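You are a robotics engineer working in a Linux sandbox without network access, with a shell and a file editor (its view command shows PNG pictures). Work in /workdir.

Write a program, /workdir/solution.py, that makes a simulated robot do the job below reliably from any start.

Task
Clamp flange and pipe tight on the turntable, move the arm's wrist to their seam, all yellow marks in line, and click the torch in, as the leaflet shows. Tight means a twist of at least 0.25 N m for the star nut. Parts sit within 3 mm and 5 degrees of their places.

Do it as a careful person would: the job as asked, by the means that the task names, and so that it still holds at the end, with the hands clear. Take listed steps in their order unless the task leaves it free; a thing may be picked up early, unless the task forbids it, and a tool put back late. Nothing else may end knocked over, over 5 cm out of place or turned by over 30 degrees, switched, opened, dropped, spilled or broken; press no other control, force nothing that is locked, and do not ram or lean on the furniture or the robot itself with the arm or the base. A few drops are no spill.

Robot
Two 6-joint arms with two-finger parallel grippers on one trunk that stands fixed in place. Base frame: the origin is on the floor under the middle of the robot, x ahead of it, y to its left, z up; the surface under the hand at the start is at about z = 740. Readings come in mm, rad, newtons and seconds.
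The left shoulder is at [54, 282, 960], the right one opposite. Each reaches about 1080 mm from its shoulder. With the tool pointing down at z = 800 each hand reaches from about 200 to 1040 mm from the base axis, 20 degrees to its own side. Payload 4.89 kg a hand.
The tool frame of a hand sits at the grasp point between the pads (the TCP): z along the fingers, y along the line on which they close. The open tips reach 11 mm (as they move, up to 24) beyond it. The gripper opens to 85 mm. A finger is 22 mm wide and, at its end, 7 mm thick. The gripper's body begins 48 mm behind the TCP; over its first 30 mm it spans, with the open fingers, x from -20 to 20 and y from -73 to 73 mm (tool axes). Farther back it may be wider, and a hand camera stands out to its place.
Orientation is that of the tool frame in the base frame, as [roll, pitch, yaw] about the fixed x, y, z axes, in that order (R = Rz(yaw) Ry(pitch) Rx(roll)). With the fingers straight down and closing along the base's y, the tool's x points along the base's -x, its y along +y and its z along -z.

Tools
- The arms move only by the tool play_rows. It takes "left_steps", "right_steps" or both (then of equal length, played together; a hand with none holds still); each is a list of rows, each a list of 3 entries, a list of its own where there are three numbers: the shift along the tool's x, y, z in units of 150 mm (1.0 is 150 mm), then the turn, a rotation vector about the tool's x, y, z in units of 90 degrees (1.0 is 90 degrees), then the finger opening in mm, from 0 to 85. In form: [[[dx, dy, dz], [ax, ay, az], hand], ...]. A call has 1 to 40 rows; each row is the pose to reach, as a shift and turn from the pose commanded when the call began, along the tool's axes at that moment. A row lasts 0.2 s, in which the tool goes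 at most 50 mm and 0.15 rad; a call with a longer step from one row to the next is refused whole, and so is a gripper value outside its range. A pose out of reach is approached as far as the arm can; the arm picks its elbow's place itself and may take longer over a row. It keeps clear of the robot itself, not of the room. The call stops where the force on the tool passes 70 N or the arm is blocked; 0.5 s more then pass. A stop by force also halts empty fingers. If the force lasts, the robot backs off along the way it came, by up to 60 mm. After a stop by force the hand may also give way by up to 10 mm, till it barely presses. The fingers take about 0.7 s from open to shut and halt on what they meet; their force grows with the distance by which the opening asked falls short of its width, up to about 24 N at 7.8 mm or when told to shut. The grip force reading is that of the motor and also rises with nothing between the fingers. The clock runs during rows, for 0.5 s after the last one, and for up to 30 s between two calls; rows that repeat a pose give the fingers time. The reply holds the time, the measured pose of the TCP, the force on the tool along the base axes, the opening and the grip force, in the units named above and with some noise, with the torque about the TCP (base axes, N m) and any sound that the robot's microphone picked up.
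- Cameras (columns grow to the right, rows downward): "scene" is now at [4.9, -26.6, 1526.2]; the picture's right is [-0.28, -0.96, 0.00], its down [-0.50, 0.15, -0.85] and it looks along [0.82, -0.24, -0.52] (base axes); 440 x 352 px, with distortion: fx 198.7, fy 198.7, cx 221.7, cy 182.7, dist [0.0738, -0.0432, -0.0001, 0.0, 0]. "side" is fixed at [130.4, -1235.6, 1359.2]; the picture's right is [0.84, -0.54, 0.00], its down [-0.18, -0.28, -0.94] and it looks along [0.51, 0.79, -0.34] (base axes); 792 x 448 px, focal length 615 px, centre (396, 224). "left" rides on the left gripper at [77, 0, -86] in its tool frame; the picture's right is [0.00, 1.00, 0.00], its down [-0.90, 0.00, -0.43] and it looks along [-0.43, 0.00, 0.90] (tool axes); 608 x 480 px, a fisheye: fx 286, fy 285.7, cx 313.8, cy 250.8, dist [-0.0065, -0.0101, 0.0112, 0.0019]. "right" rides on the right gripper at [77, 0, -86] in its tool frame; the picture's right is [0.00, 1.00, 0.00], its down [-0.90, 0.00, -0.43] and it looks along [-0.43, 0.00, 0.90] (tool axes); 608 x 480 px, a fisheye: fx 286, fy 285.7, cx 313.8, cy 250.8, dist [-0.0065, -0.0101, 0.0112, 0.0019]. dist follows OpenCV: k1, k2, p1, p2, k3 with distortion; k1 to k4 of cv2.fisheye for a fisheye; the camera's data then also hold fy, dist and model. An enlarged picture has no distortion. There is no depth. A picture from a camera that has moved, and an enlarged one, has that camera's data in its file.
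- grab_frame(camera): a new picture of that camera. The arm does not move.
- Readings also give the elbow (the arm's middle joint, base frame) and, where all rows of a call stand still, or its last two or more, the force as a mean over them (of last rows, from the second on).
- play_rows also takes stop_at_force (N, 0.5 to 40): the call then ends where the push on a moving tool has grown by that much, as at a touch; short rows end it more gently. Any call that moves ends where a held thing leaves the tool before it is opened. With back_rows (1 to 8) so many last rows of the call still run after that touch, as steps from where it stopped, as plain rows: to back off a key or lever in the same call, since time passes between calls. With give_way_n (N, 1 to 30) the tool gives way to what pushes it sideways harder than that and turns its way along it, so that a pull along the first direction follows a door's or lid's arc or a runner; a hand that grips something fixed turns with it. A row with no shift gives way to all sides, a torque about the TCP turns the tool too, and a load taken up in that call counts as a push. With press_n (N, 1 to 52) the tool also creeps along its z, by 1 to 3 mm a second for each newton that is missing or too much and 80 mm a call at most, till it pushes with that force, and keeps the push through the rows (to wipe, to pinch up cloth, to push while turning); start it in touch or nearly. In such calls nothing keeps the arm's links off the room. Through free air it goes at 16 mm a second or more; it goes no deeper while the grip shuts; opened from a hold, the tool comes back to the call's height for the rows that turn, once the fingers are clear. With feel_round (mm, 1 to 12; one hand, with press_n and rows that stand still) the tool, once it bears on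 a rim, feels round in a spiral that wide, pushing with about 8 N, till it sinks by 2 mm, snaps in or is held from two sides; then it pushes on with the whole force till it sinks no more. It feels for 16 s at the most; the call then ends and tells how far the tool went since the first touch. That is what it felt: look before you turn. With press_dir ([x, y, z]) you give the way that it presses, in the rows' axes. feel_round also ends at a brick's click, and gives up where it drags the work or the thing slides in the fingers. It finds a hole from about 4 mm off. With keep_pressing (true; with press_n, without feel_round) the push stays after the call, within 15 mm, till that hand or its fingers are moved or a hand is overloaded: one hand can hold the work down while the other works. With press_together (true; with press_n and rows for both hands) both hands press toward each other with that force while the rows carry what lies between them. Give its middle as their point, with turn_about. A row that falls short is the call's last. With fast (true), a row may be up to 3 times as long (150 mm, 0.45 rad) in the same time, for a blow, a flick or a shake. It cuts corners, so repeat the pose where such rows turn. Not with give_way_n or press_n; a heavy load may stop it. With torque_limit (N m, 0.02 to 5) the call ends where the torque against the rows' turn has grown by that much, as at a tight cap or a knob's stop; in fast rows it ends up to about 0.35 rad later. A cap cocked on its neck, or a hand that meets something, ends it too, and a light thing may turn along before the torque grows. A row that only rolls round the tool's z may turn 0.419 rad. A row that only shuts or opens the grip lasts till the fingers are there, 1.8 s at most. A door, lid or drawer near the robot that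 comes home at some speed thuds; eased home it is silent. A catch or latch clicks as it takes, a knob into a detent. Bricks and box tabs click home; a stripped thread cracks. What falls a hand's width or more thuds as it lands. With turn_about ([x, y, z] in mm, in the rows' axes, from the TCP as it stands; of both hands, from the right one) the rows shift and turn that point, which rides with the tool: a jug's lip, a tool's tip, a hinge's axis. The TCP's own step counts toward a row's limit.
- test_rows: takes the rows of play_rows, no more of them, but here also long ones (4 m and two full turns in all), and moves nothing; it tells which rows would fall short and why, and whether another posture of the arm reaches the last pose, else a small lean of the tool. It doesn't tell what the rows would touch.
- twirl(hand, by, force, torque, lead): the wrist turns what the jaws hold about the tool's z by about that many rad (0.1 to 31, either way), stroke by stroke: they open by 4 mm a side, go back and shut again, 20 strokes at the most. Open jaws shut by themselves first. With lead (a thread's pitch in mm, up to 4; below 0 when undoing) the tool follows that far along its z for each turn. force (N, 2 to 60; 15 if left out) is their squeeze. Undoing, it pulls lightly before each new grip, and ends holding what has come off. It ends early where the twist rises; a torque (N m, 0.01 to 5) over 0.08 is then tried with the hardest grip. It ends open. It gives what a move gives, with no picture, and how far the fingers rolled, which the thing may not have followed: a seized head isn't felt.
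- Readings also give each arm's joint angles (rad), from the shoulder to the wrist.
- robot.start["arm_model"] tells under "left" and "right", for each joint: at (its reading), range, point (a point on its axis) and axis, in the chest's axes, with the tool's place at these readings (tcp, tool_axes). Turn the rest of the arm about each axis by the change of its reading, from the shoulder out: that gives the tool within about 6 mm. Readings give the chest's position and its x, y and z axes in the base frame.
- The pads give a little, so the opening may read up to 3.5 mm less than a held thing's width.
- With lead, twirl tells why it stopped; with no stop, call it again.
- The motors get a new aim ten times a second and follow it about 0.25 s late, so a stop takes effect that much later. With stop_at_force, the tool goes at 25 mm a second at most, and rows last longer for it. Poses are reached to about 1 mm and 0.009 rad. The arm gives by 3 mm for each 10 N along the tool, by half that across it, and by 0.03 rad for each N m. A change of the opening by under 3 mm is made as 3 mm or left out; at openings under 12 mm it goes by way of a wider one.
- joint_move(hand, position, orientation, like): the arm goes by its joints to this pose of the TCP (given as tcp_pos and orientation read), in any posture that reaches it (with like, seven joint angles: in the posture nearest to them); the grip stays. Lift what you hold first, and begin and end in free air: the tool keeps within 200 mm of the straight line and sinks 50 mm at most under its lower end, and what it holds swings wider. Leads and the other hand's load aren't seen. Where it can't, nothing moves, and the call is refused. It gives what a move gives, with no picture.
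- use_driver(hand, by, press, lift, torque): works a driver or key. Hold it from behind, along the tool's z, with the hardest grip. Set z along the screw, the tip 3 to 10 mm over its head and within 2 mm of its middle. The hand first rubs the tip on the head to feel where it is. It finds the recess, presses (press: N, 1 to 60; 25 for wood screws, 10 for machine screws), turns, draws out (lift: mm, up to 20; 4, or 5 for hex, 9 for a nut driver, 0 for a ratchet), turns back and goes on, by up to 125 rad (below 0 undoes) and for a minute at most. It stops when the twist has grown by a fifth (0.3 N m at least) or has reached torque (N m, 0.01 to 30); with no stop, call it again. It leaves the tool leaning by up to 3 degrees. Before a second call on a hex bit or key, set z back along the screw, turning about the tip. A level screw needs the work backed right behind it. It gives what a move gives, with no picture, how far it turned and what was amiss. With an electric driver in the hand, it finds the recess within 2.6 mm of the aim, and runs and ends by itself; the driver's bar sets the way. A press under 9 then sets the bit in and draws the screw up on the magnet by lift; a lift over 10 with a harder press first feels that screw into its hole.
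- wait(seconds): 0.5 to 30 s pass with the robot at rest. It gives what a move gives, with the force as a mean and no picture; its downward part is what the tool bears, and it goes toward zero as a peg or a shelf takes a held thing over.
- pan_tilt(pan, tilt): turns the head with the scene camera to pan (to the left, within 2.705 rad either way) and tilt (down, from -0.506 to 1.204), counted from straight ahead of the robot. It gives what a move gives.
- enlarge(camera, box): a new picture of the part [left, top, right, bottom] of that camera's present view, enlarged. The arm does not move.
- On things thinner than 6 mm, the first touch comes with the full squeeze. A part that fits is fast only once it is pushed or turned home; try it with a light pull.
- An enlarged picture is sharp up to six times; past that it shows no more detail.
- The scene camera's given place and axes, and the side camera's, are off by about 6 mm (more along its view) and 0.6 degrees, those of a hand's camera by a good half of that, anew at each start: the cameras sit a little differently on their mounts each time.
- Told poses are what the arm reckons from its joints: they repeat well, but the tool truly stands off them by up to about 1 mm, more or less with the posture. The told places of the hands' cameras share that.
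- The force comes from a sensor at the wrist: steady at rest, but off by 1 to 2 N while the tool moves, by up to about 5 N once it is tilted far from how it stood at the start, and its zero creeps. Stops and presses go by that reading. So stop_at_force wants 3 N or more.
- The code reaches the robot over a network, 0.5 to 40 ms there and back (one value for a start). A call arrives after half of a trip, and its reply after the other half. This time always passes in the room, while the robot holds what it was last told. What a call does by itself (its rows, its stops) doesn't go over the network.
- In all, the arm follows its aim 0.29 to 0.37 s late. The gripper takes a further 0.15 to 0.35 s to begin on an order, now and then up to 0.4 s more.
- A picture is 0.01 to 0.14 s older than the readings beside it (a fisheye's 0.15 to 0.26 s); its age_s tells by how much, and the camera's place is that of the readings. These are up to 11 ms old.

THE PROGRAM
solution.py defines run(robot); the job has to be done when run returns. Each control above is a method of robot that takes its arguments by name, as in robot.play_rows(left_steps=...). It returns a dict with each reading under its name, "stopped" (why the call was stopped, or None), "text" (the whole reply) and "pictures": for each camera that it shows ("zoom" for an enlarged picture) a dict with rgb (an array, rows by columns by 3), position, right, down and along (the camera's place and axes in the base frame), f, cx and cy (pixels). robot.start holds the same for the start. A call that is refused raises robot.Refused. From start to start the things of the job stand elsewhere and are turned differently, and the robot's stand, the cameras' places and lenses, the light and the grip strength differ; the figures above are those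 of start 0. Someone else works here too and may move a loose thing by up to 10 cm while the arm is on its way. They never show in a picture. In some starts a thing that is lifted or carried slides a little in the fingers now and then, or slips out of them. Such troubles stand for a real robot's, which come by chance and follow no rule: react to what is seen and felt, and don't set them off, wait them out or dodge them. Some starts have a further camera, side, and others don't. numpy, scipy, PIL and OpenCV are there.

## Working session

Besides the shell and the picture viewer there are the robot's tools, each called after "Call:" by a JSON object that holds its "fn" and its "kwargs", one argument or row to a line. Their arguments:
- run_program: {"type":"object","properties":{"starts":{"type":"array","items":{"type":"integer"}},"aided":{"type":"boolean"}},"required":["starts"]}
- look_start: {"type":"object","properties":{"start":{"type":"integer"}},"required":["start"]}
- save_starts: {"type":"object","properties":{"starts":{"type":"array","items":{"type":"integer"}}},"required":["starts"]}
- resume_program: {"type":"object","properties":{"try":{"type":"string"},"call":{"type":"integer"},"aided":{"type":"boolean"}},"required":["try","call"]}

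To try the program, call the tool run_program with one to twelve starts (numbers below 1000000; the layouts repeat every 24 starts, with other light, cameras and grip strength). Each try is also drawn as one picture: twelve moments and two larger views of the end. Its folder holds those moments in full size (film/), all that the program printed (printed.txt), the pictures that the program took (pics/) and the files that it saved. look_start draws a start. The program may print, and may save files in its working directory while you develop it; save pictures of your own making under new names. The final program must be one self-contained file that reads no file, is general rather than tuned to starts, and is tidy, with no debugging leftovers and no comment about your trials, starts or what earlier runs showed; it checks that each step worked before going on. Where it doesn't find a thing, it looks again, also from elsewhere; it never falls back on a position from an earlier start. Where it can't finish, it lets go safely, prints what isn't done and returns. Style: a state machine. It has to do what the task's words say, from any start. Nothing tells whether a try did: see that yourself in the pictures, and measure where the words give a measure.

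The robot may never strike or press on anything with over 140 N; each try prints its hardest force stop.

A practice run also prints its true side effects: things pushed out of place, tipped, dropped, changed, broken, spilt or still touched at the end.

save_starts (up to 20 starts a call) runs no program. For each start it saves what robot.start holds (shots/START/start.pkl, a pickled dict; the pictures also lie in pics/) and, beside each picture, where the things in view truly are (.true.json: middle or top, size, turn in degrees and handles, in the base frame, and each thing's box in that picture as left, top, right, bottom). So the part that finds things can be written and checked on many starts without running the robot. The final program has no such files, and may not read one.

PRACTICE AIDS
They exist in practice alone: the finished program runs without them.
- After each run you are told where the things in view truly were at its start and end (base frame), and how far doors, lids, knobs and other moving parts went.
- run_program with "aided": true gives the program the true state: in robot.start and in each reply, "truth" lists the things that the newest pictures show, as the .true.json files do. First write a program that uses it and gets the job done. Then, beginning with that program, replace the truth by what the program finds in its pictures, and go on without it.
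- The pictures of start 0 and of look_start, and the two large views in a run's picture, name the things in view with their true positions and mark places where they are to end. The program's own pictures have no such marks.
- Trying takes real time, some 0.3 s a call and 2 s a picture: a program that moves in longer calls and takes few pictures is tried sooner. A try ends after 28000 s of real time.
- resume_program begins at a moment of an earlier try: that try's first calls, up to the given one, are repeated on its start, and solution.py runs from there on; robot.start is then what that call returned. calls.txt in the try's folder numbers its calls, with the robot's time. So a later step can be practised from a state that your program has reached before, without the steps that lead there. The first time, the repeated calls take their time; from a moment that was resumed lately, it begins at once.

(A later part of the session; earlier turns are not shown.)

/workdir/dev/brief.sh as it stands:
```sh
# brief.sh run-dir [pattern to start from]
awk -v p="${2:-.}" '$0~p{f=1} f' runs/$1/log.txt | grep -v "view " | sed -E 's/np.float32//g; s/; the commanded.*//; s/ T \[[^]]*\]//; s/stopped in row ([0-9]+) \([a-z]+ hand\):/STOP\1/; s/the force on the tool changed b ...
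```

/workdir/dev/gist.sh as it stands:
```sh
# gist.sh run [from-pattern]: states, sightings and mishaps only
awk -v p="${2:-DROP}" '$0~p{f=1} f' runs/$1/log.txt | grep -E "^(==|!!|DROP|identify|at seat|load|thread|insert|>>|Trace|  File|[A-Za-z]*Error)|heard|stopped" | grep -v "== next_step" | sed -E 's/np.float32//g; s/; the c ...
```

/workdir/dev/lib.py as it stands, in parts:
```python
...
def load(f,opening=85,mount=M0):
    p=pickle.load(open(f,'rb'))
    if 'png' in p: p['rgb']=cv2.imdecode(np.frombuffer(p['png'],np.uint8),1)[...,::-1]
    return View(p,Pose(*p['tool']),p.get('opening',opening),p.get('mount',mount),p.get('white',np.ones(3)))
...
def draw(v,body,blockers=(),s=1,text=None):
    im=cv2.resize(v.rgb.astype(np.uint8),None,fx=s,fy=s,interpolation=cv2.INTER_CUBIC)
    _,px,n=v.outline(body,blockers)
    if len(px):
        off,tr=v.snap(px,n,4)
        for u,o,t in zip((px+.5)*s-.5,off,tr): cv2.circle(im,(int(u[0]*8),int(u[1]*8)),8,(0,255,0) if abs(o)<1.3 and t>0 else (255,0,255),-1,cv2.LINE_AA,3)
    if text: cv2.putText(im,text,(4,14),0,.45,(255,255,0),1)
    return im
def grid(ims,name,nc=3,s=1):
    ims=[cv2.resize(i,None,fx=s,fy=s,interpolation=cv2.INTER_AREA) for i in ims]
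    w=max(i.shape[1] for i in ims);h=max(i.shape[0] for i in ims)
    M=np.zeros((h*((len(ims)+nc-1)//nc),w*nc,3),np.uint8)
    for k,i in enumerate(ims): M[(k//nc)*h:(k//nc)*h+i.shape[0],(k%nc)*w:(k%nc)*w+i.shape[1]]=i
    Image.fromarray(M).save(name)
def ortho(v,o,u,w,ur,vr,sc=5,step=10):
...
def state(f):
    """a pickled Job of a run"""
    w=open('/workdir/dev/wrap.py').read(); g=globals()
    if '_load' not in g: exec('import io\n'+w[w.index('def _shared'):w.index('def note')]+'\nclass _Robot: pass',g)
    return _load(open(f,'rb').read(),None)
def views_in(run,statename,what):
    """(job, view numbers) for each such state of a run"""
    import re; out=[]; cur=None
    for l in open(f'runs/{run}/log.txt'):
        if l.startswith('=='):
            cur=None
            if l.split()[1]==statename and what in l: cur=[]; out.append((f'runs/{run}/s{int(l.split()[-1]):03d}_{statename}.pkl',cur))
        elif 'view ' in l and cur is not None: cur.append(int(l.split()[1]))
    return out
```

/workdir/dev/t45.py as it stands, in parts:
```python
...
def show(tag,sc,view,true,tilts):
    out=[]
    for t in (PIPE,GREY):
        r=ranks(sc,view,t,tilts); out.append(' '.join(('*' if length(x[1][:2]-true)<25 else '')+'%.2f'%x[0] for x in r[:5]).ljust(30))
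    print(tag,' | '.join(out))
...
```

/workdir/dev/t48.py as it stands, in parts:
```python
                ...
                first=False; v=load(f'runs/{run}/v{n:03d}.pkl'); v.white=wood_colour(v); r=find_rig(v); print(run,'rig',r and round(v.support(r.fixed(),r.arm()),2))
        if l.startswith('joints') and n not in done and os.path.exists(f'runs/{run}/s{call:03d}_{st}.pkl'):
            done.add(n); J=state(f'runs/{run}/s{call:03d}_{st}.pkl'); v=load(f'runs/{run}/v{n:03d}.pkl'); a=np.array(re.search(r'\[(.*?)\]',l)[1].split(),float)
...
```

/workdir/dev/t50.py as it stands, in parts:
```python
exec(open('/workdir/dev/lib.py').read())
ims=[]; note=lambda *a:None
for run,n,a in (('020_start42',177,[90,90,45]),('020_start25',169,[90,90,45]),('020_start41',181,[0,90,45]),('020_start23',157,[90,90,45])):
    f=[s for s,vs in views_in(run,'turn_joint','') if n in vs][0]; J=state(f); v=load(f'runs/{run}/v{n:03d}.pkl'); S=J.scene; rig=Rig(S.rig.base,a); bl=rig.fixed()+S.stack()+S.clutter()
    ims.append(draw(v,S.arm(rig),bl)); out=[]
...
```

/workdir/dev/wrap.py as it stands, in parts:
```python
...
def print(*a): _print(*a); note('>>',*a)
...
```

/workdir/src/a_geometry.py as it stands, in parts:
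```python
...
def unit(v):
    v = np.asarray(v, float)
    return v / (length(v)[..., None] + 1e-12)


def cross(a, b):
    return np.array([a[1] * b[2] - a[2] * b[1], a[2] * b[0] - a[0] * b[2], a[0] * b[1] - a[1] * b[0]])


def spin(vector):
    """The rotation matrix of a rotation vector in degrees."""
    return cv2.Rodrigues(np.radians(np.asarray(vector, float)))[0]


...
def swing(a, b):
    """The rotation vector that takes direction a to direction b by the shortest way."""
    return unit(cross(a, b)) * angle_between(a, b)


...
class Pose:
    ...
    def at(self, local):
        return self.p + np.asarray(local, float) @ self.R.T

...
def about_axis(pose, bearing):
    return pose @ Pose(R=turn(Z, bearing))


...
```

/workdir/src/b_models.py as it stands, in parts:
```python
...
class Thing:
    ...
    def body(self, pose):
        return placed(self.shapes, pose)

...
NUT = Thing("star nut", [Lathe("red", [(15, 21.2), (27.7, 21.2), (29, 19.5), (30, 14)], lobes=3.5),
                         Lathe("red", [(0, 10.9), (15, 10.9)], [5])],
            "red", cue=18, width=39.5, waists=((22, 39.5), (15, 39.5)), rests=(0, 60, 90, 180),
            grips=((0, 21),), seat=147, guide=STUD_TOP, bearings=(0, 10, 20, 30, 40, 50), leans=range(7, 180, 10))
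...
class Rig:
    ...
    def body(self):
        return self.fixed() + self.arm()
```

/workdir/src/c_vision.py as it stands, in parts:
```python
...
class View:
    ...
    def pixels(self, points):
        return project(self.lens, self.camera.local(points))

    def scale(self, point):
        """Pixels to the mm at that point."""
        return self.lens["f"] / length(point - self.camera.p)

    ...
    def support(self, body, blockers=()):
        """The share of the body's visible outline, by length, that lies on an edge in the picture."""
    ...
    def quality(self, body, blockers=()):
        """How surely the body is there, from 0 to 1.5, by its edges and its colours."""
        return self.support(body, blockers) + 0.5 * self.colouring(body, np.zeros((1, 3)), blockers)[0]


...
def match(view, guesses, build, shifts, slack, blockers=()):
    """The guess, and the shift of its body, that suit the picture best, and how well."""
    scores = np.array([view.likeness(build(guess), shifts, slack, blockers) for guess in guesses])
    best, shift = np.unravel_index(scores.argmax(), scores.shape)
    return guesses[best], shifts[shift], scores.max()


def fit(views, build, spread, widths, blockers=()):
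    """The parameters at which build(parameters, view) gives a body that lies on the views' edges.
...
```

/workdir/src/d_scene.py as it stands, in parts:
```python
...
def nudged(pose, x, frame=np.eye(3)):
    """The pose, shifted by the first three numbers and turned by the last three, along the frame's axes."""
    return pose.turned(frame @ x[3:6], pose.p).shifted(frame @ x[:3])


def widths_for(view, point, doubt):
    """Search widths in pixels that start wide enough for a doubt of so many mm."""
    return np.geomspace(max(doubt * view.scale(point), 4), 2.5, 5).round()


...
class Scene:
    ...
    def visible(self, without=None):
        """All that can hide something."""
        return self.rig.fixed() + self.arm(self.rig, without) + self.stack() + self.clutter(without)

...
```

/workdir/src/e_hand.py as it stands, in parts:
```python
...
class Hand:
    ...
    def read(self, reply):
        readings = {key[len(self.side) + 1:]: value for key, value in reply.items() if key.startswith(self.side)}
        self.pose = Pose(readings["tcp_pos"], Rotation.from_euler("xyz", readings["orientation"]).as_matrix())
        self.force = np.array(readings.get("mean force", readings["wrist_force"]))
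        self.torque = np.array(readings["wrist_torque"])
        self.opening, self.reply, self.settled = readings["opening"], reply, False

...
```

```bash
cd /workdir && bash dev/gist.sh 022_start12 "DROP star" | head -50; echo ------; bash dev/gist.sh 022_start17 "DROP star" | head -40
```

```text
DROP star nut row 1 of 5 [858.   94.7  89. ]
!! mishap the star nut slipped out
== recover star nut call 205
== find star nut call 207
identify star nut [1.03] [933.5 122.5 770. ] [ 0. -0. -1.]
== approach star nut call 211
identify star nut [1.0] [933.6 120.8 770. ] [ 0. -0. -1.]
== pick star nut call 215
216  363.9 r [921.9 114.6  33.1] z [0.78, 0.38, -0.5] q6 -2 F [ 0.4 -0.2  0.1] op 61.9 STOP7 
!! mishap the fingers met something on their way to the star nut
== recover star nut call 216
== find star nut call 218
identify star nut [1.05] [932.9 120.7 770. ] [ 0. -0. -1.]
== approach star nut call 223
identify star nut [0.99] [933.7 120.7 770. ] [ 0. -0. -1.]
== pick star nut call 228
229  410.5 r [921.9 114.6  32.7] z [0.78, 0.37, -0.51] q6 -1 F [-0.8 -0.2  1.3] op 61.9 STOP7 
!! mishap the fingers met something on their way to the star nut
== recover star nut call 229
== find star nut call 231
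identify star nut [1.03] [933.2 124.3 770. ] [ 0. -0. -1.]
== approach star nut call 235
identify star nut [1.02] [933.1 120.6 770. ] [ 0. -0. -1.]
== pick star nut call 239
240  453.4 r [921.5 113.6  32.6] z [0.77, 0.38, -0.5] q6 -1 F [ 0.2 -0.5  0. ] op 61.9 STOP7 
!! mishap the fingers met something on their way to the star nut
== recover star nut call 240
== find star nut call 242
identify star nut [1.02] [932.7 122.2 770. ] [ 0.  0. -1.]
== approach star nut call 246
identify star nut [0.99] [933.7 120.8 770. ] [ 0. -0. -1.]
== pick star nut call 250
251  501.2 r [923.  113.5  32.7] z [0.77, 0.38, -0.5] q6 -2 F [ 0.3 -0.2  0.2] op 61.9 STOP7 
!! mishap the fingers met something on their way to the star nut
== recover star nut call 251
== find star nut call 253
identify star nut [1.04] [933.5 122.7 770. ] [ 0. -0. -1.]
== approach star nut call 260
identify star nut [1.05] [933.3 120.8 770. ] [ 0. -0. -1.]
== pick star nut call 264
265  557.1 r [921.2 114.7  32.1] z [0.77, 0.38, -0.51] q6 -1 F [-0.3  0.  -0.3] op 61.9 STOP7 
!! mishap the fingers met something on their way to the star nut
== recover star nut call 265
== find star nut call 267
identify star nut [1.03] [933.  122.1 770. ] [ 0. -0. -1.]
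== approach star nut call 271
identify star nut [1.01] [933.5 120.7 770. ] [ 0. -0. -1.]
== pick star nut call 275
276  606.4 r [921.2 114.9  32.4] z [0.78, 0.38, -0.51] q6 -1 F [ 0.3 -0.2  0.6] op 61.9 STOP7 
!! mishap the fingers met something on their way to the star nut
------
DROP star nut row 1 of 7 [883.2 164.2  89.7]
!! mishap the star nut slipped out
== recover star nut call 223
== find star nut call 225
identify star nut [1.08] [875.8  79.4 770. ] [ 0. -0. -1.]
== approach star nut call 230
identify star nut [1.04] [875.9  78.6 770. ] [-0.  0. -1.]
== pick star nut call 234
235  393.0 r [862.7  74.7  32.2] z [0.82, 0.26, -0.51] q6 4 F [-1.8 -0.8 -2.2] op 62.1 STOP7 
!! mishap the fingers met something on their way to the star nut
== recover star nut call 235
== find star nut call 237
identify star nut [1.02] [874.   78.8 770. ] [-0.  0. -1.]
== approach star nut call 242
identify star nut [0.99] [876.1  78.3 770. ] [ 0. -0. -1.]
== pick star nut call 247
248  425.3 r [863.   75.4  32.2] z [0.82, 0.26, -0.51] q6 4 F [-1.9 -1.  -1. ] op 62.1 STOP7 
!! mishap the fingers met something on their way to the star nut
== recover star nut call 248
== find star nut call 250
identify star nut [0.95] none at [865.2  69.6 740. ]
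identify star nut [1.06] [875.9  79.9 770. ] [ 0. -0. -1.]
== approach star nut call 258
identify star nut [1.09] [875.8  78.4 770. ] [-0.  0. -1.]
== pick star nut call 262
263  456.2 r [864.8  74.5  32.8] z [0.82, 0.26, -0.5] q6 4 F [-2.7 -0.6 -1.9] op 62.1 STOP7 
!! mishap the fingers met something on their way to the star nut
== recover star nut call 263
== find star nut call 265
identify star nut [1.06] [875.6  79.8 770. ] [ 0. -0. -1.]
== approach star nut call 269
identify star nut [1.03] [876.1  78.6 770. ] [-0.  0. -1.]
== pick star nut call 273
274  479.8 r [864.7  74.2  32.6] z [0.82, 0.26, -0.5] q6 4 F [-2.3 -0.8 -1.9] op 62.1 STOP7 
!! mishap the fingers met something on their way to the star nut
== recover star nut call 274
== find star nut call 276
identify star nut [1.1] [875.6  79.5 770. ] [ 0. -0. -1.]
== approach star nut call 283
identify star nut [1.03] [875.9  78.4 770. ] [-0.  0. -1.]
```

```bash
cd /workdir && bash dev/gist.sh 022_start13 "DROP pipe" | head -50; echo ------; bash dev/gist.sh 022_start15 "DROP star" | head -50
```

```text
DROP pipe row 1 of 8 [909.6 171.6 103.1]
!! mishap the pipe slipped out
== recover pipe call 198
== find pipe call 200
identify pipe [0.95] none at [769.7 -14.2 748. ]
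identify pipe [0.95] none at [1024.7 -363.7  740. ]
identify pipe [0.95] none at [769.7 -12.7 748. ]
identify pipe [0.95] none at [ 901.6 -264.2  748. ]
identify pipe [0.95] none at [ 909.6 -266.2  748. ]
identify pipe [0.95] none at [ 923.6 -322.2  748. ]
identify pipe [1.04] [1027.3 -331.8  758.4] [ 0.1 -1.  -0. ]
== approach pipe call 214
identify pipe [0.95] none at [1030.5 -356.6  740. ]
identify pipe [0.95] none at [1029.7 -358.7  740. ]
== find pipe call 219
identify pipe [0.95] none at [ 919.6 -322.2  748. ]
identify pipe [1.09] [1029.  -342.8  756.7] [ 0.1 -1.   0. ]
== approach pipe call 224
identify pipe [0.95] none at [1030.4 -367.7  740. ]
identify pipe [0.95] none at [1022.7 -350.7  740. ]
identify pipe [0.95] none at [1059.7 -162.7  740. ]
== find pipe call 230
identify pipe [0.95] none at [925.7 -48.2 748. ]
identify pipe [0.95] none at [913.7 -36.2 748. ]
identify pipe [0.95] none at [767.7 -34.2 748. ]
identify pipe [0.95] none at [ 927.6 -254.2  748. ]
identify pipe [0.95] none at [955.7 200.3 740. ]
identify pipe [0.95] none at [ 807.7 -146.2  748. ]
identify pipe [0.95] none at [956.7 199.3 740. ]
identify pipe [0.95] none at [1034.7 -363.7  740. ]
identify pipe [0.95] none at [ 931.6 -322.2  748. ]
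identify pipe [0.95] none at [ 769.6 -334.2  748. ]
identify pipe [0.95] none at [924.7 -37.7 748. ]
identify pipe [0.95] none at [925.7 -36.2 748. ]
identify pipe [0.95] none at [893.7 -36.2 748. ]
identify pipe [0.95] none at [ 765.6 -310.2  748. ]
identify pipe [0.95] none at [907.7 -46.2 748. ]
identify pipe [0.95] none at [ 863.7 -477.7  740. ]
identify pipe [0.95] none at [1020.7 -370.7  740. ]
identify pipe [0.95] none at [769.7 -12.2 748. ]
identify pipe [0.95] none at [ 903.6 -266.2  748. ]
identify pipe [0.95] none at [ 903.6 -266.2  748. ]
identify pipe [0.95] none at [ 921.6 -320.2  748. ]
identify pipe [1.13] [1030.9 -342.7  756.7] [ 0. -1.  0.]
== approach pipe call 269
identify pipe [0.95] none at [1031.8 -367.6  740. ]
identify pipe [0.95] none at [1029.7 -348.7  740. ]
identify pipe [0.95] none at [1061.7 -158.7  740. ]
== find pipe call 275
identify pipe [0.95] none at [955.7 200.3 740. ]
------
```

```bash
cd /workdir && bash dev/gist.sh 022_start15 "DROP star" | head -60; bash dev/brief.sh 022_start13 "take_stock" | head -30; grep -B1 -n "none at \[95[56].7" runs/022_start13/log.txt | head -20
```

```text
== take_stock None call 36
 37   50.9 l [499.  450.1 379.8] z [0.0, -0.0, -1.0] q6 0 F [-0.4 -0.5  0.1] op 85.2 
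 38   53.4 r [ 639.9 -412.3  390.4] z [0.34, 0.0, -0.94] q6 -14 F [ 0.7 -0.1 -1.8] op 85.2 
 39   54.4 r [ 639.9 -412.2  390.3] z [0.34, 0.0, -0.94] q6 -14 F [ 0.7 -0.  -1.5] op 85.2 
identify torch stand [1.45] [ 869.8 -511.6  740. ] [0. 0. 1.]
identify torch [0.95] none at [759.7  56.3 740. ]
identify torch [0.95] none at [ 914.7 -364.7  748. ]
 44   81.8 r [640.4 -51.7 390. ] z [0.34, -0.0, -0.94] q6 22 F [ 1.1  0.1 -1.3] op 85.2 
 45   82.8 r [640.4 -51.7 389.9] z [0.34, 0.0, -0.94] q6 22 F [ 0.6 -0.2 -1.6] op 85.2 
identify mandrel [1.28] [749.   85.2 740. ] [0. 0. 1.]
identify flange [1.32] [685.2 -47.6 740. ] [ 0. -0.  1.]
identify pipe [1.49] [949.9 197.2 740. ] [-0.  0.  1.]
identify washer [1.33] [903.   70.2 740. ] [-0. -0.  1.]
identify star nut [1.44] [868.9 152.7 740. ] [0. 0. 1.]
== next_step None call 51
== approach mandrel call 51
 52   87.0 r [744.9  83.   97.8] z [0.36, 0.21, -0.91] q6 -3 F [ 0.5  0.1 -2.3] op 49.2 
 53   88.0 r [745.3  82.7  97.9] z [0.37, 0.21, -0.91] q6 -3 F [ 0.7  0.2 -2.6] op 49.2 
identify mandrel [1.31] [748.7  84.3 740.1] [0. 0. 1.]
 55   89.0 r [745.3  81.9  97.8] z [0.37, 0.21, -0.91] q6 -3 F [ 0.8  0.  -2.7] op 49.2 
== pick mandrel call 55
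 56   92.1 r [745.1  81.7  37.9] z [0.37, 0.21, -0.91] q6 -3 F [ 0.6  0.5 -2.2] op 49.2 
 57   94.1 r [745.1  81.8  38. ] z [0.37, 0.21, -0.91] q6 -3 F [ 0.6  0.4 -2.3] op 26.0 
 58   95.6 r [744.6  81.6  97.7] z [0.36, 0.21, -0.91] q6 -3 F [ 0.9  0.2 -4.9] op 26.0 
== thread mandrel call 58
DROP mandrel row 8 of 13 [795.7 -35.7 220. ]
 59   99.4 r [816.  -82.2 239.5] z [0.42, 0.07, -0.9] q6 5 F [ 0.6 -0.1 -2.1] op 48.8 heard: thud
 60  101.0 r [815.9 -82.2 239.5] z [0.42, 0.07, -0.9] q6 5 F [ 0.6  0.  -2.1] op 0.0 
!! mishap the mandrel slipped out
== recover mandrel call 60
358-       view 238 look_at right
359:identify pipe [0.95] none at [955.7 200.3 740. ]
--
365-       view 243 look_at right
366:identify pipe [0.95] none at [956.7 199.3 740. ]
--
423-       view 279 look_at right
424:identify pipe [0.95] none at [955.7 200.3 740. ]
--
585-       view 378 look_at right
586:identify pipe [0.95] none at [955.7 200.3 740. ]
--
592-       view 383 look_at right
593:identify pipe [0.95] none at [956.7 199.3 740. ]
```

```bash
cd /workdir && export OMP_NUM_THREADS=1 && bash dev/gist.sh 022_start15 "approach star" | head -70; cat > dev/show.py <<'E'
# show.py run n n n ... : the views side by side
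exec(open('/workdir/dev/lib.py').read())
run=sys.argv[1]; ims=[]
for n in sys.argv[2:]:
    v=load(f'runs/{run}/v{int(n):03d}.pkl'); im=np.ascontiguousarray(v.rgb.astype(np.uint8)); cv2.putText(im,n,(5,20),0,.7,(255,255,0),2); ims.append(im)
grid(ims,'my/show.png',min(3,len(ims)))
E
grep -n "view " runs/022_start13/log.txt | sed -n '14,18p'; python dev/show.py 022_start13 40 238 243 279 46 42
```

```text
== approach star nut call 199
identify star nut [1.44] [821.2   5.4 740. ] [ 0. -0.  1.]
== pick star nut call 203
206  339.1 r [821.1   5.2  89.2] z [0.0, -0.0, -1.0] q6 5 F [ 0.1 -0.1 -0.5] op 27.5 STOP4 the held thing left the tool
!! mishap the star nut slipped out
== recover star nut call 206
== check_seat star nut call 208
at seat star nut 0.23 [0.  0.  6.8] [-0.001, 0.001, 1.0]
== find star nut call 211
identify star nut [1.1] [768.7  57.3 770. ] [ 0.  0. -1.]
== approach star nut call 215
identify star nut [1.28] [768.2  57.  770. ] [ 0.  0. -1.]
== pick star nut call 219
== set_down star nut call 222
223  374.9 r [765.4  61.3  85.5] z [0.79, 0.02, -0.61] q6 -27 F [0.4 2.  1.5] op 8.2 STOP19 the held thing left the tool
!! mishap the star nut slipped out
== recover star nut call 223
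== find star nut call 225
identify star nut [1.08] [794.9 -22.8 749.5] [-0.4 -0.7  0.5]
== approach star nut call 230
identify star nut [0.95] none at [787.1 -35.7 740. ]
identify star nut [1.1] [788.2 -17.5 760.3] [-0.1 -1.   0. ]
identify star nut [0.95] none at [786.9 -35.5 740. ]
identify star nut [0.95] [788.3 -17.4 759.2] [-0.1 -1.   0.1]
identify star nut [1.18] [788.1 -18.2 760.9] [-0.1 -1.   0. ]
identify star nut [0.95] none at [786.7 -36.2 740. ]
identify star nut [0.95] none at [787.  -33.8 740. ]
== find star nut call 249
identify star nut [1.26] [788.5 -16.5 760.6] [-0.1 -1.  -0. ]
== approach star nut call 253
identify star nut [0.96] [788.3 -17.3 759.3] [-0.1 -1.   0.1]
identify star nut [1.17] [787.9 -18.1 760.9] [-0.1 -1.   0. ]
identify star nut [0.95] none at [786.6 -36.1 740. ]
identify star nut [0.95] none at [787.  -35.8 740. ]
== find star nut call 264
identify star nut [1.17] [788.3 -17.  760.6] [-0.1 -1.  -0. ]
== approach star nut call 268
identify star nut [0.96] [788.3 -17.5 759.1] [-0.1 -1.   0.1]
identify star nut [0.97] [788.1 -17.7 760.8] [-0.1 -1.   0. ]
identify star nut [0.98] [788.6 -17.  759.3] [-0.1 -1.   0.1]
identify star nut [1.15] [787.8 -17.9 761. ] [-0.1 -1.   0. ]
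identify star nut [0.95] none at [786.4 -35.9 740. ]
identify star nut [0.95] none at [787.  -33.8 740. ]
== find star nut call 285
identify star nut [1.17] [788.3 -17.4 760.7] [-0.1 -1.  -0. ]
== approach star nut call 292
identify star nut [0.97] [788.7 -17.6 758.9] [-0.1 -1.   0.1]
identify star nut [1.03] [787.8 -18.  761.1] [-0.1 -1.  -0. ]
identify star nut [0.95] none at [786.9 -36.  740. ]
identify star nut [0.95] none at [787.  -35.8 740. ]
== find star nut call 303
identify star nut [1.16] [788.4 -17.5 760.8] [-0.1 -1.  -0. ]
== approach star nut call 307
identify star nut [0.95] none at [787.  -35.5 740. ]
identify star nut [0.95] none at [787.  -35.8 740. ]
== find star nut call 312
identify star nut [1.05] [795.1 -23.1 749.1] [-0.4 -0.7  0.6]
== approach star nut call 317
identify star nut [0.97] [788.  -17.6 758.8] [-0.1 -1.   0.1]
identify star nut [1.32] [788.7 -17.6 759.8] [-0.1 -1.  -0. ]
identify star nut [0.95] [788.4 -17.6 759. ] [-0.1 -1.   0.1]
identify star nut [0.95] [788.1 -18.  761. ] [-0.1 -1.   0. ]
identify star nut [0.96] [788.3 -17.4 759.2] [-0.1 -1.   0.1]
== approach star nut call 335
identify star nut [1.15] [788.  -18.  760.8] [-0.1 -1.   0. ]
identify star nut [0.95] none at [786.7 -36.  740. ]
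identify star nut [0.95] none at [787.  -33.8 740. ]
== find star nut call 343
identify star nut [1.26] [788.5 -16.6 760.6] [-0.1 -1.  -0. ]
== approach star nut call 347
39:       view 32 look_at left
42:       view 35 look left
43:       view 36 look_at left
49:       view 40 look right
50:       view 41 look_at right
```

View /workdir/my/show.png

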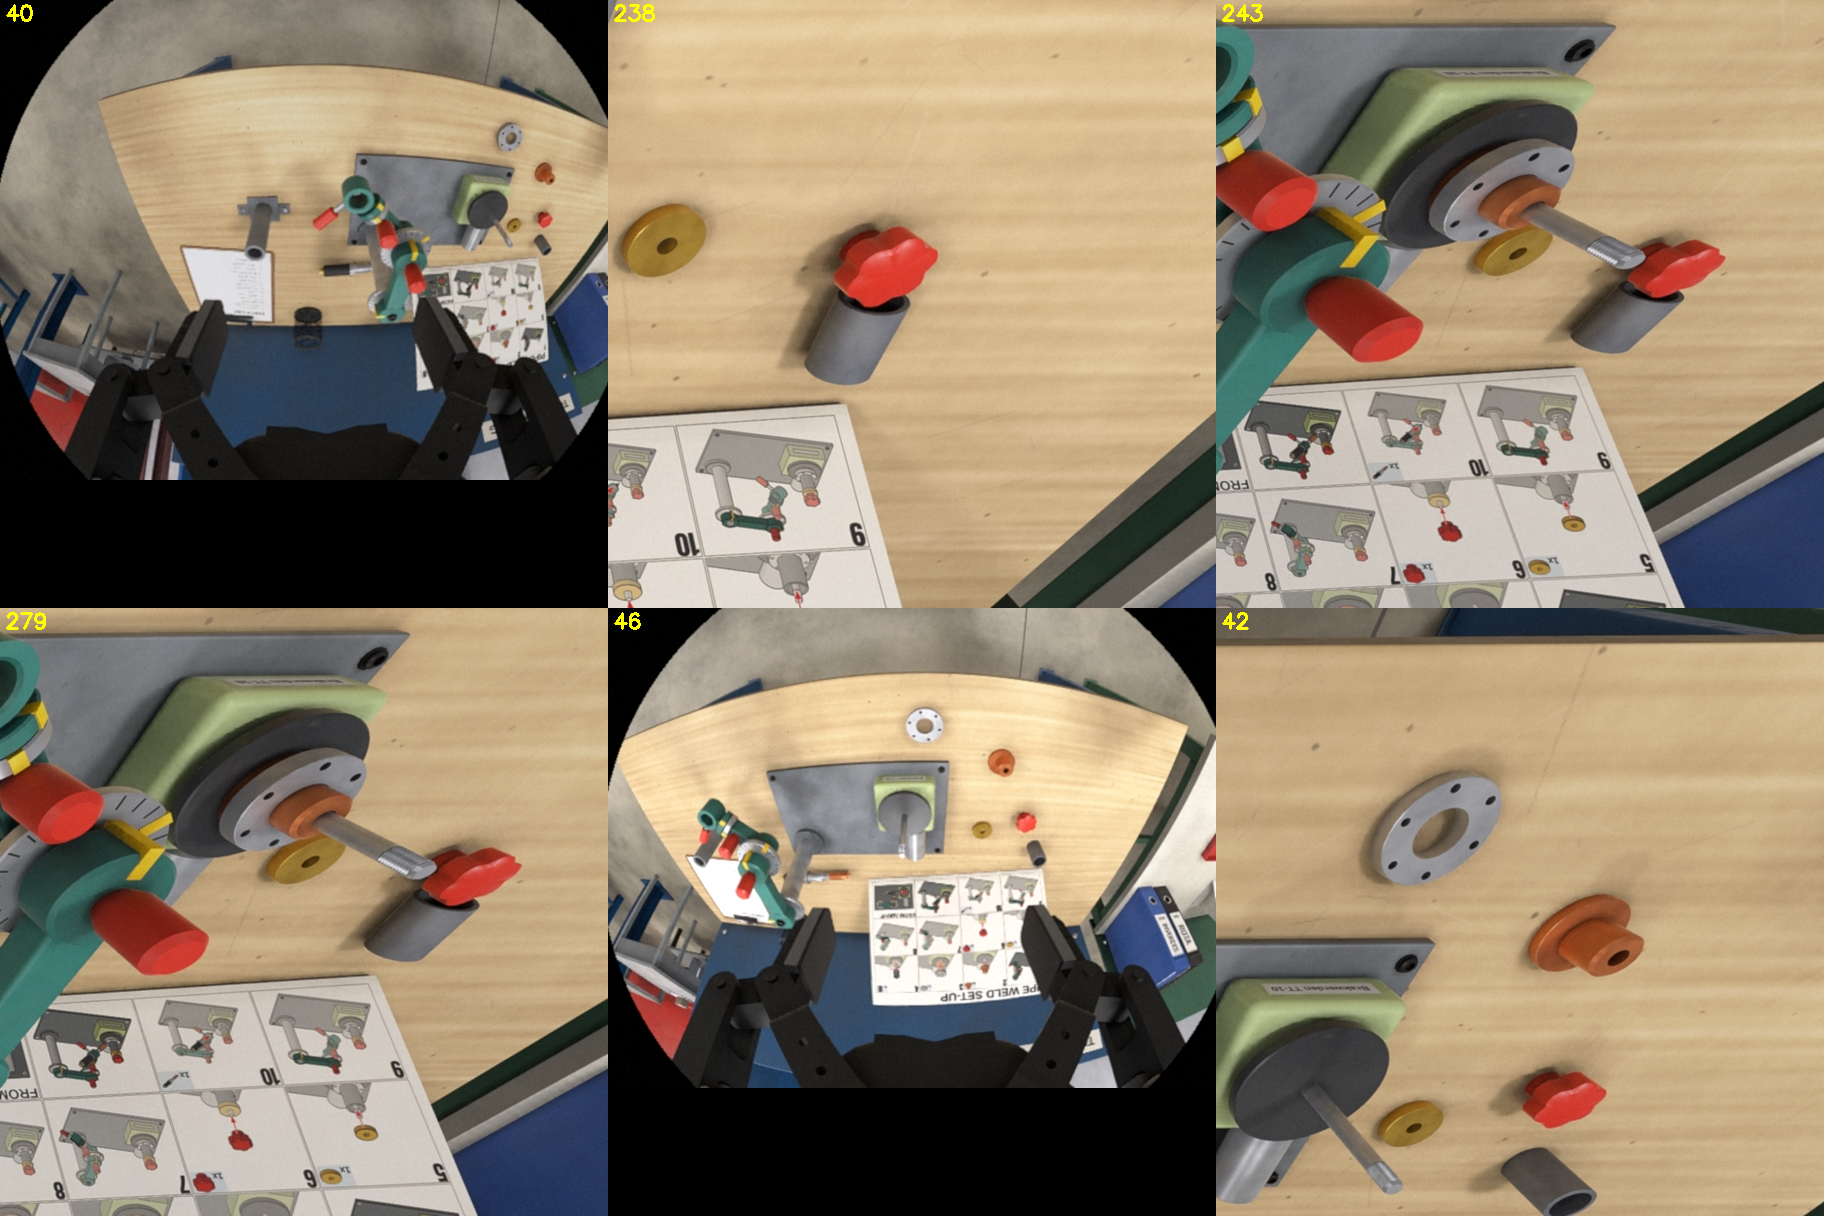

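```bash
cd /workdir && export OMP_NUM_THREADS=1 && cat > dev/t51.py <<'E'
# the nut's sightings of a run, refitted and drawn
exec(open('/workdir/dev/lib.py').read())
import re
ims=[]; note=lambda *a:None
for spec in sys.argv[1:]:
    run,ns=spec.split(':'); ns=list(map(int,ns.split(','))); last=None
    for l in open(f'runs/{run}/log.txt'):
        if l.startswith('== '): st=l.split()[1]; call=int(l.split()[-1])
        if 'view ' in l: n=int(l.split()[1])
        m=re.match(r'identify star nut (\[.*?\]) \[(.*?)\] \[(.*?)\]',l)
        if m: last=(np.array(m[2].split(),float),unit(np.array(m[3].split(),float)))
        if l.startswith('identify star nut') and n in ns:
            J=state(f'runs/{run}/s{call:03d}_{st}.pkl'); v=load(f'runs/{run}/v{n:03d}.pkl'); bl=J.scene.visible(NUT); best=None
            for b in range(0,60,10):
                P=about_axis(Pose(last[0],spin(swing(Z,last[1]+[1e-3,0,0]))),b); x=fit([v],lambda x,_:NUT.body(nudged(P,x)),[2,2,1,4,4,4],widths_for(v,P.p,3),bl); P=nudged(P,x); q=v.quality(NUT.body(P),bl)
                if best is None or q>best[0]: best=(q,P)
            q,P=best; print(run,n,round(q,2),round(v.support(NUT.body(P),bl),2),P.p,P.z)
            im=draw(v,NUT.body(P),bl,2); c=(v.pixels(P.at([[0,0,15]]))[0]*2).astype(int); h=int(v.scale(P.p)*2*36)
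            im=cv2.copyMakeBorder(im,h,h,h,h,0)[c[1]:c[1]+2*h,c[0]:c[0]+2*h]; im=cv2.resize(im,(450,450),interpolation=cv2.INTER_AREA); cv2.putText(im,f'{run[-2:]} {n} {q:.2f}',(5,20),0,.6,(255,255,0),2); ims.append(im)
grid(ims,'my/t51.png',4)
E
grep -B1 "identify star" runs/022_start15/log.txt | grep view | awk '{printf $2" "}'; echo; grep -B1 "identify star" runs/022_start12/log.txt | grep view | awk '{printf $2" "}'; echo; grep -B1 "identify star" runs/022_start17/log.txt | grep view | awk '{printf $2" "}'
```

```text
50 202 215 218 230 234 236 239 241 244 247 249 253 256 259 262 264 268 271 274 277 280 283 285 292 295 298 301 303 307 310 312 317 321 325 329 332 335 338 341 343 347 350 353 356 359 362 365 368 370 374 377 380 383 385 
50 199 211 214 223 227 235 238 246 249 260 263 271 274 
50 217 230 233 242 246 254 258 261 269 272 283 286 294 297 
```

```bash
cd /workdir && export OMP_NUM_THREADS=1 && python dev/t51.py 022_start15:215,218,230,234,236,239,244,321 022_start12:211,214 022_start17:233,258
```

```text
022_start15 215 1.2 0.7 [768.85  57.3  769.69] [ 0.    0.01 -1.  ]
022_start15 218 1.45 0.95 [768.11  56.65 768.33] [ 0.01 -0.   -1.  ]
022_start15 230 1.21 0.71 [794.8  -22.68 749.49] [-0.42 -0.72  0.55]
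022_start15 234 0.76 0.29 [795.32 -22.87 749.51] [-0.46 -0.69  0.56]
022_start15 236 1.23 0.73 [788.28 -17.66 760.04] [-0.08 -1.    0.02]
022_start15 239 1.08 0.58 [788.31 -17.19 759.86] [-0.08 -0.99  0.08]
022_start15 244 1.28 0.78 [788.05 -18.25 761.05] [-0.08 -1.    0.01]
022_start15 321 1.07 0.57 [788.29 -17.7  758.51] [-0.08 -0.99  0.08]
022_start12 211 1.12 0.62 [933.55 122.59 769.88] [ 0.    0.01 -1.  ]
022_start12 214 1.13 0.63 [933.   120.58 770.27] [ 0.02  0.01 -1.  ]
022_start17 233 1.21 0.71 [875.38  78.4  770.3 ] [-0.01 -0.01 -1.  ]
022_start17 258 1.2 0.7 [875.99  79.97 769.76] [ 0.  0. -1.]
```

View /workdir/my/t51.png

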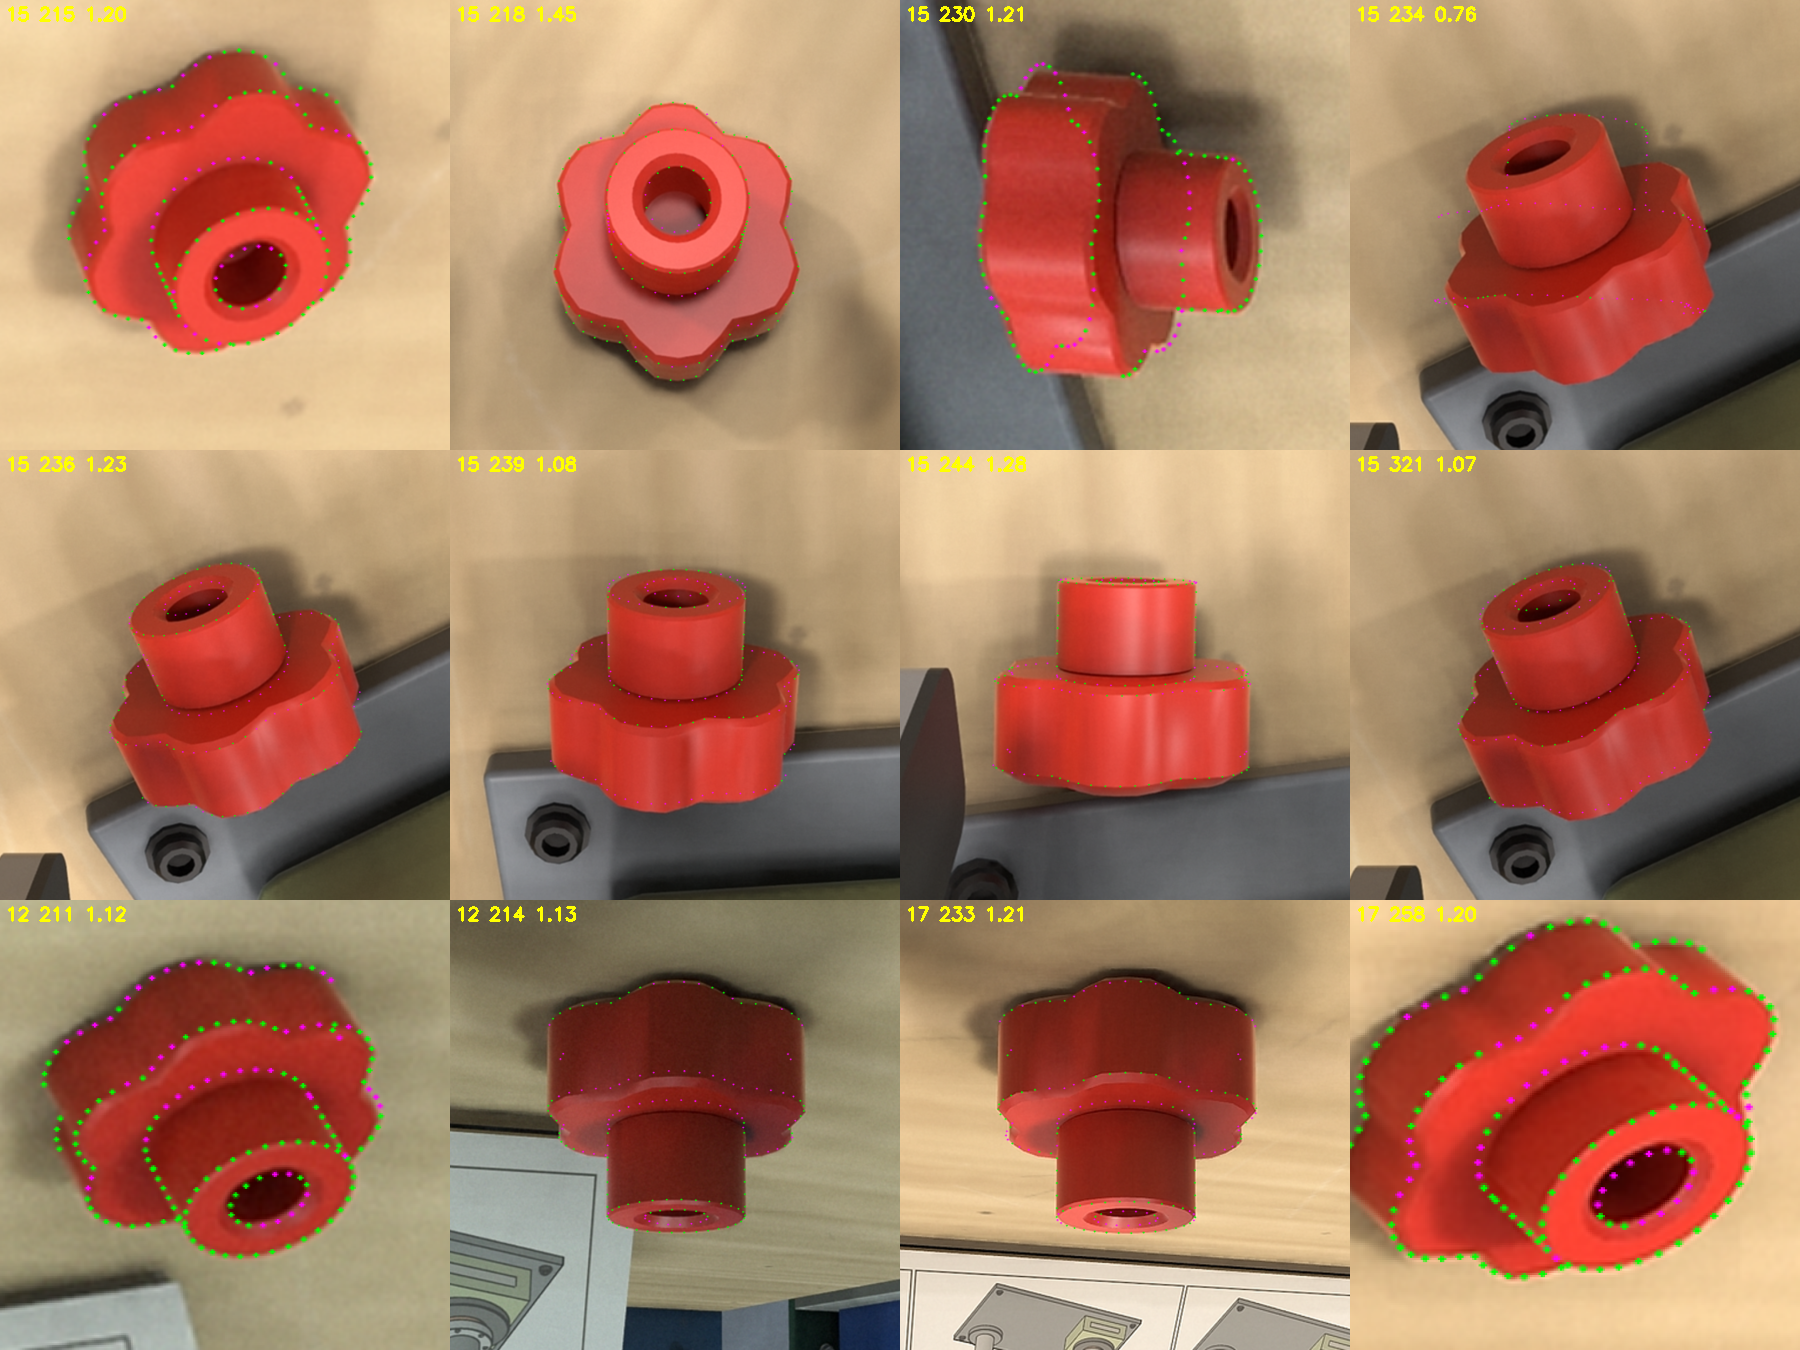

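```bash
cd /workdir && export OMP_NUM_THREADS=1 && cat > dev/t52.py <<'E'
# side-on rectified pictures of the nut, with a mm grid
exec(open('/workdir/dev/lib.py').read())
ims=[]
for run,n,p,z in (('022_start15',244,[788.05,-18.25,761.05],[-.08,-1,.01]),('022_start17',233,[875.38,78.4,770.3],[-.01,-.01,-1])):
    v=load(f'runs/{run}/v{n:03d}.pkl'); p=np.array(p); z=unit(z); u=unit(cross(z,v.camera.p-p)); ims.append(ortho(v,p,u,z,(-26,26),(-6,36),sc=17,step=5))
v=load('runs/022_start15/v218.pkl'); ims.append(ortho(v,[768.11,56.65,768.33],X,Y,(-26,26),(-21,21),sc=17,step=5)); ims.append(ortho(v,[768.11,56.65,768.33-14],X,Y,(-26,26),(-24,24),sc=17,step=5))
grid(ims,'my/t52.png',2)
E
python dev/t52.py
```

```text
(no output)
```

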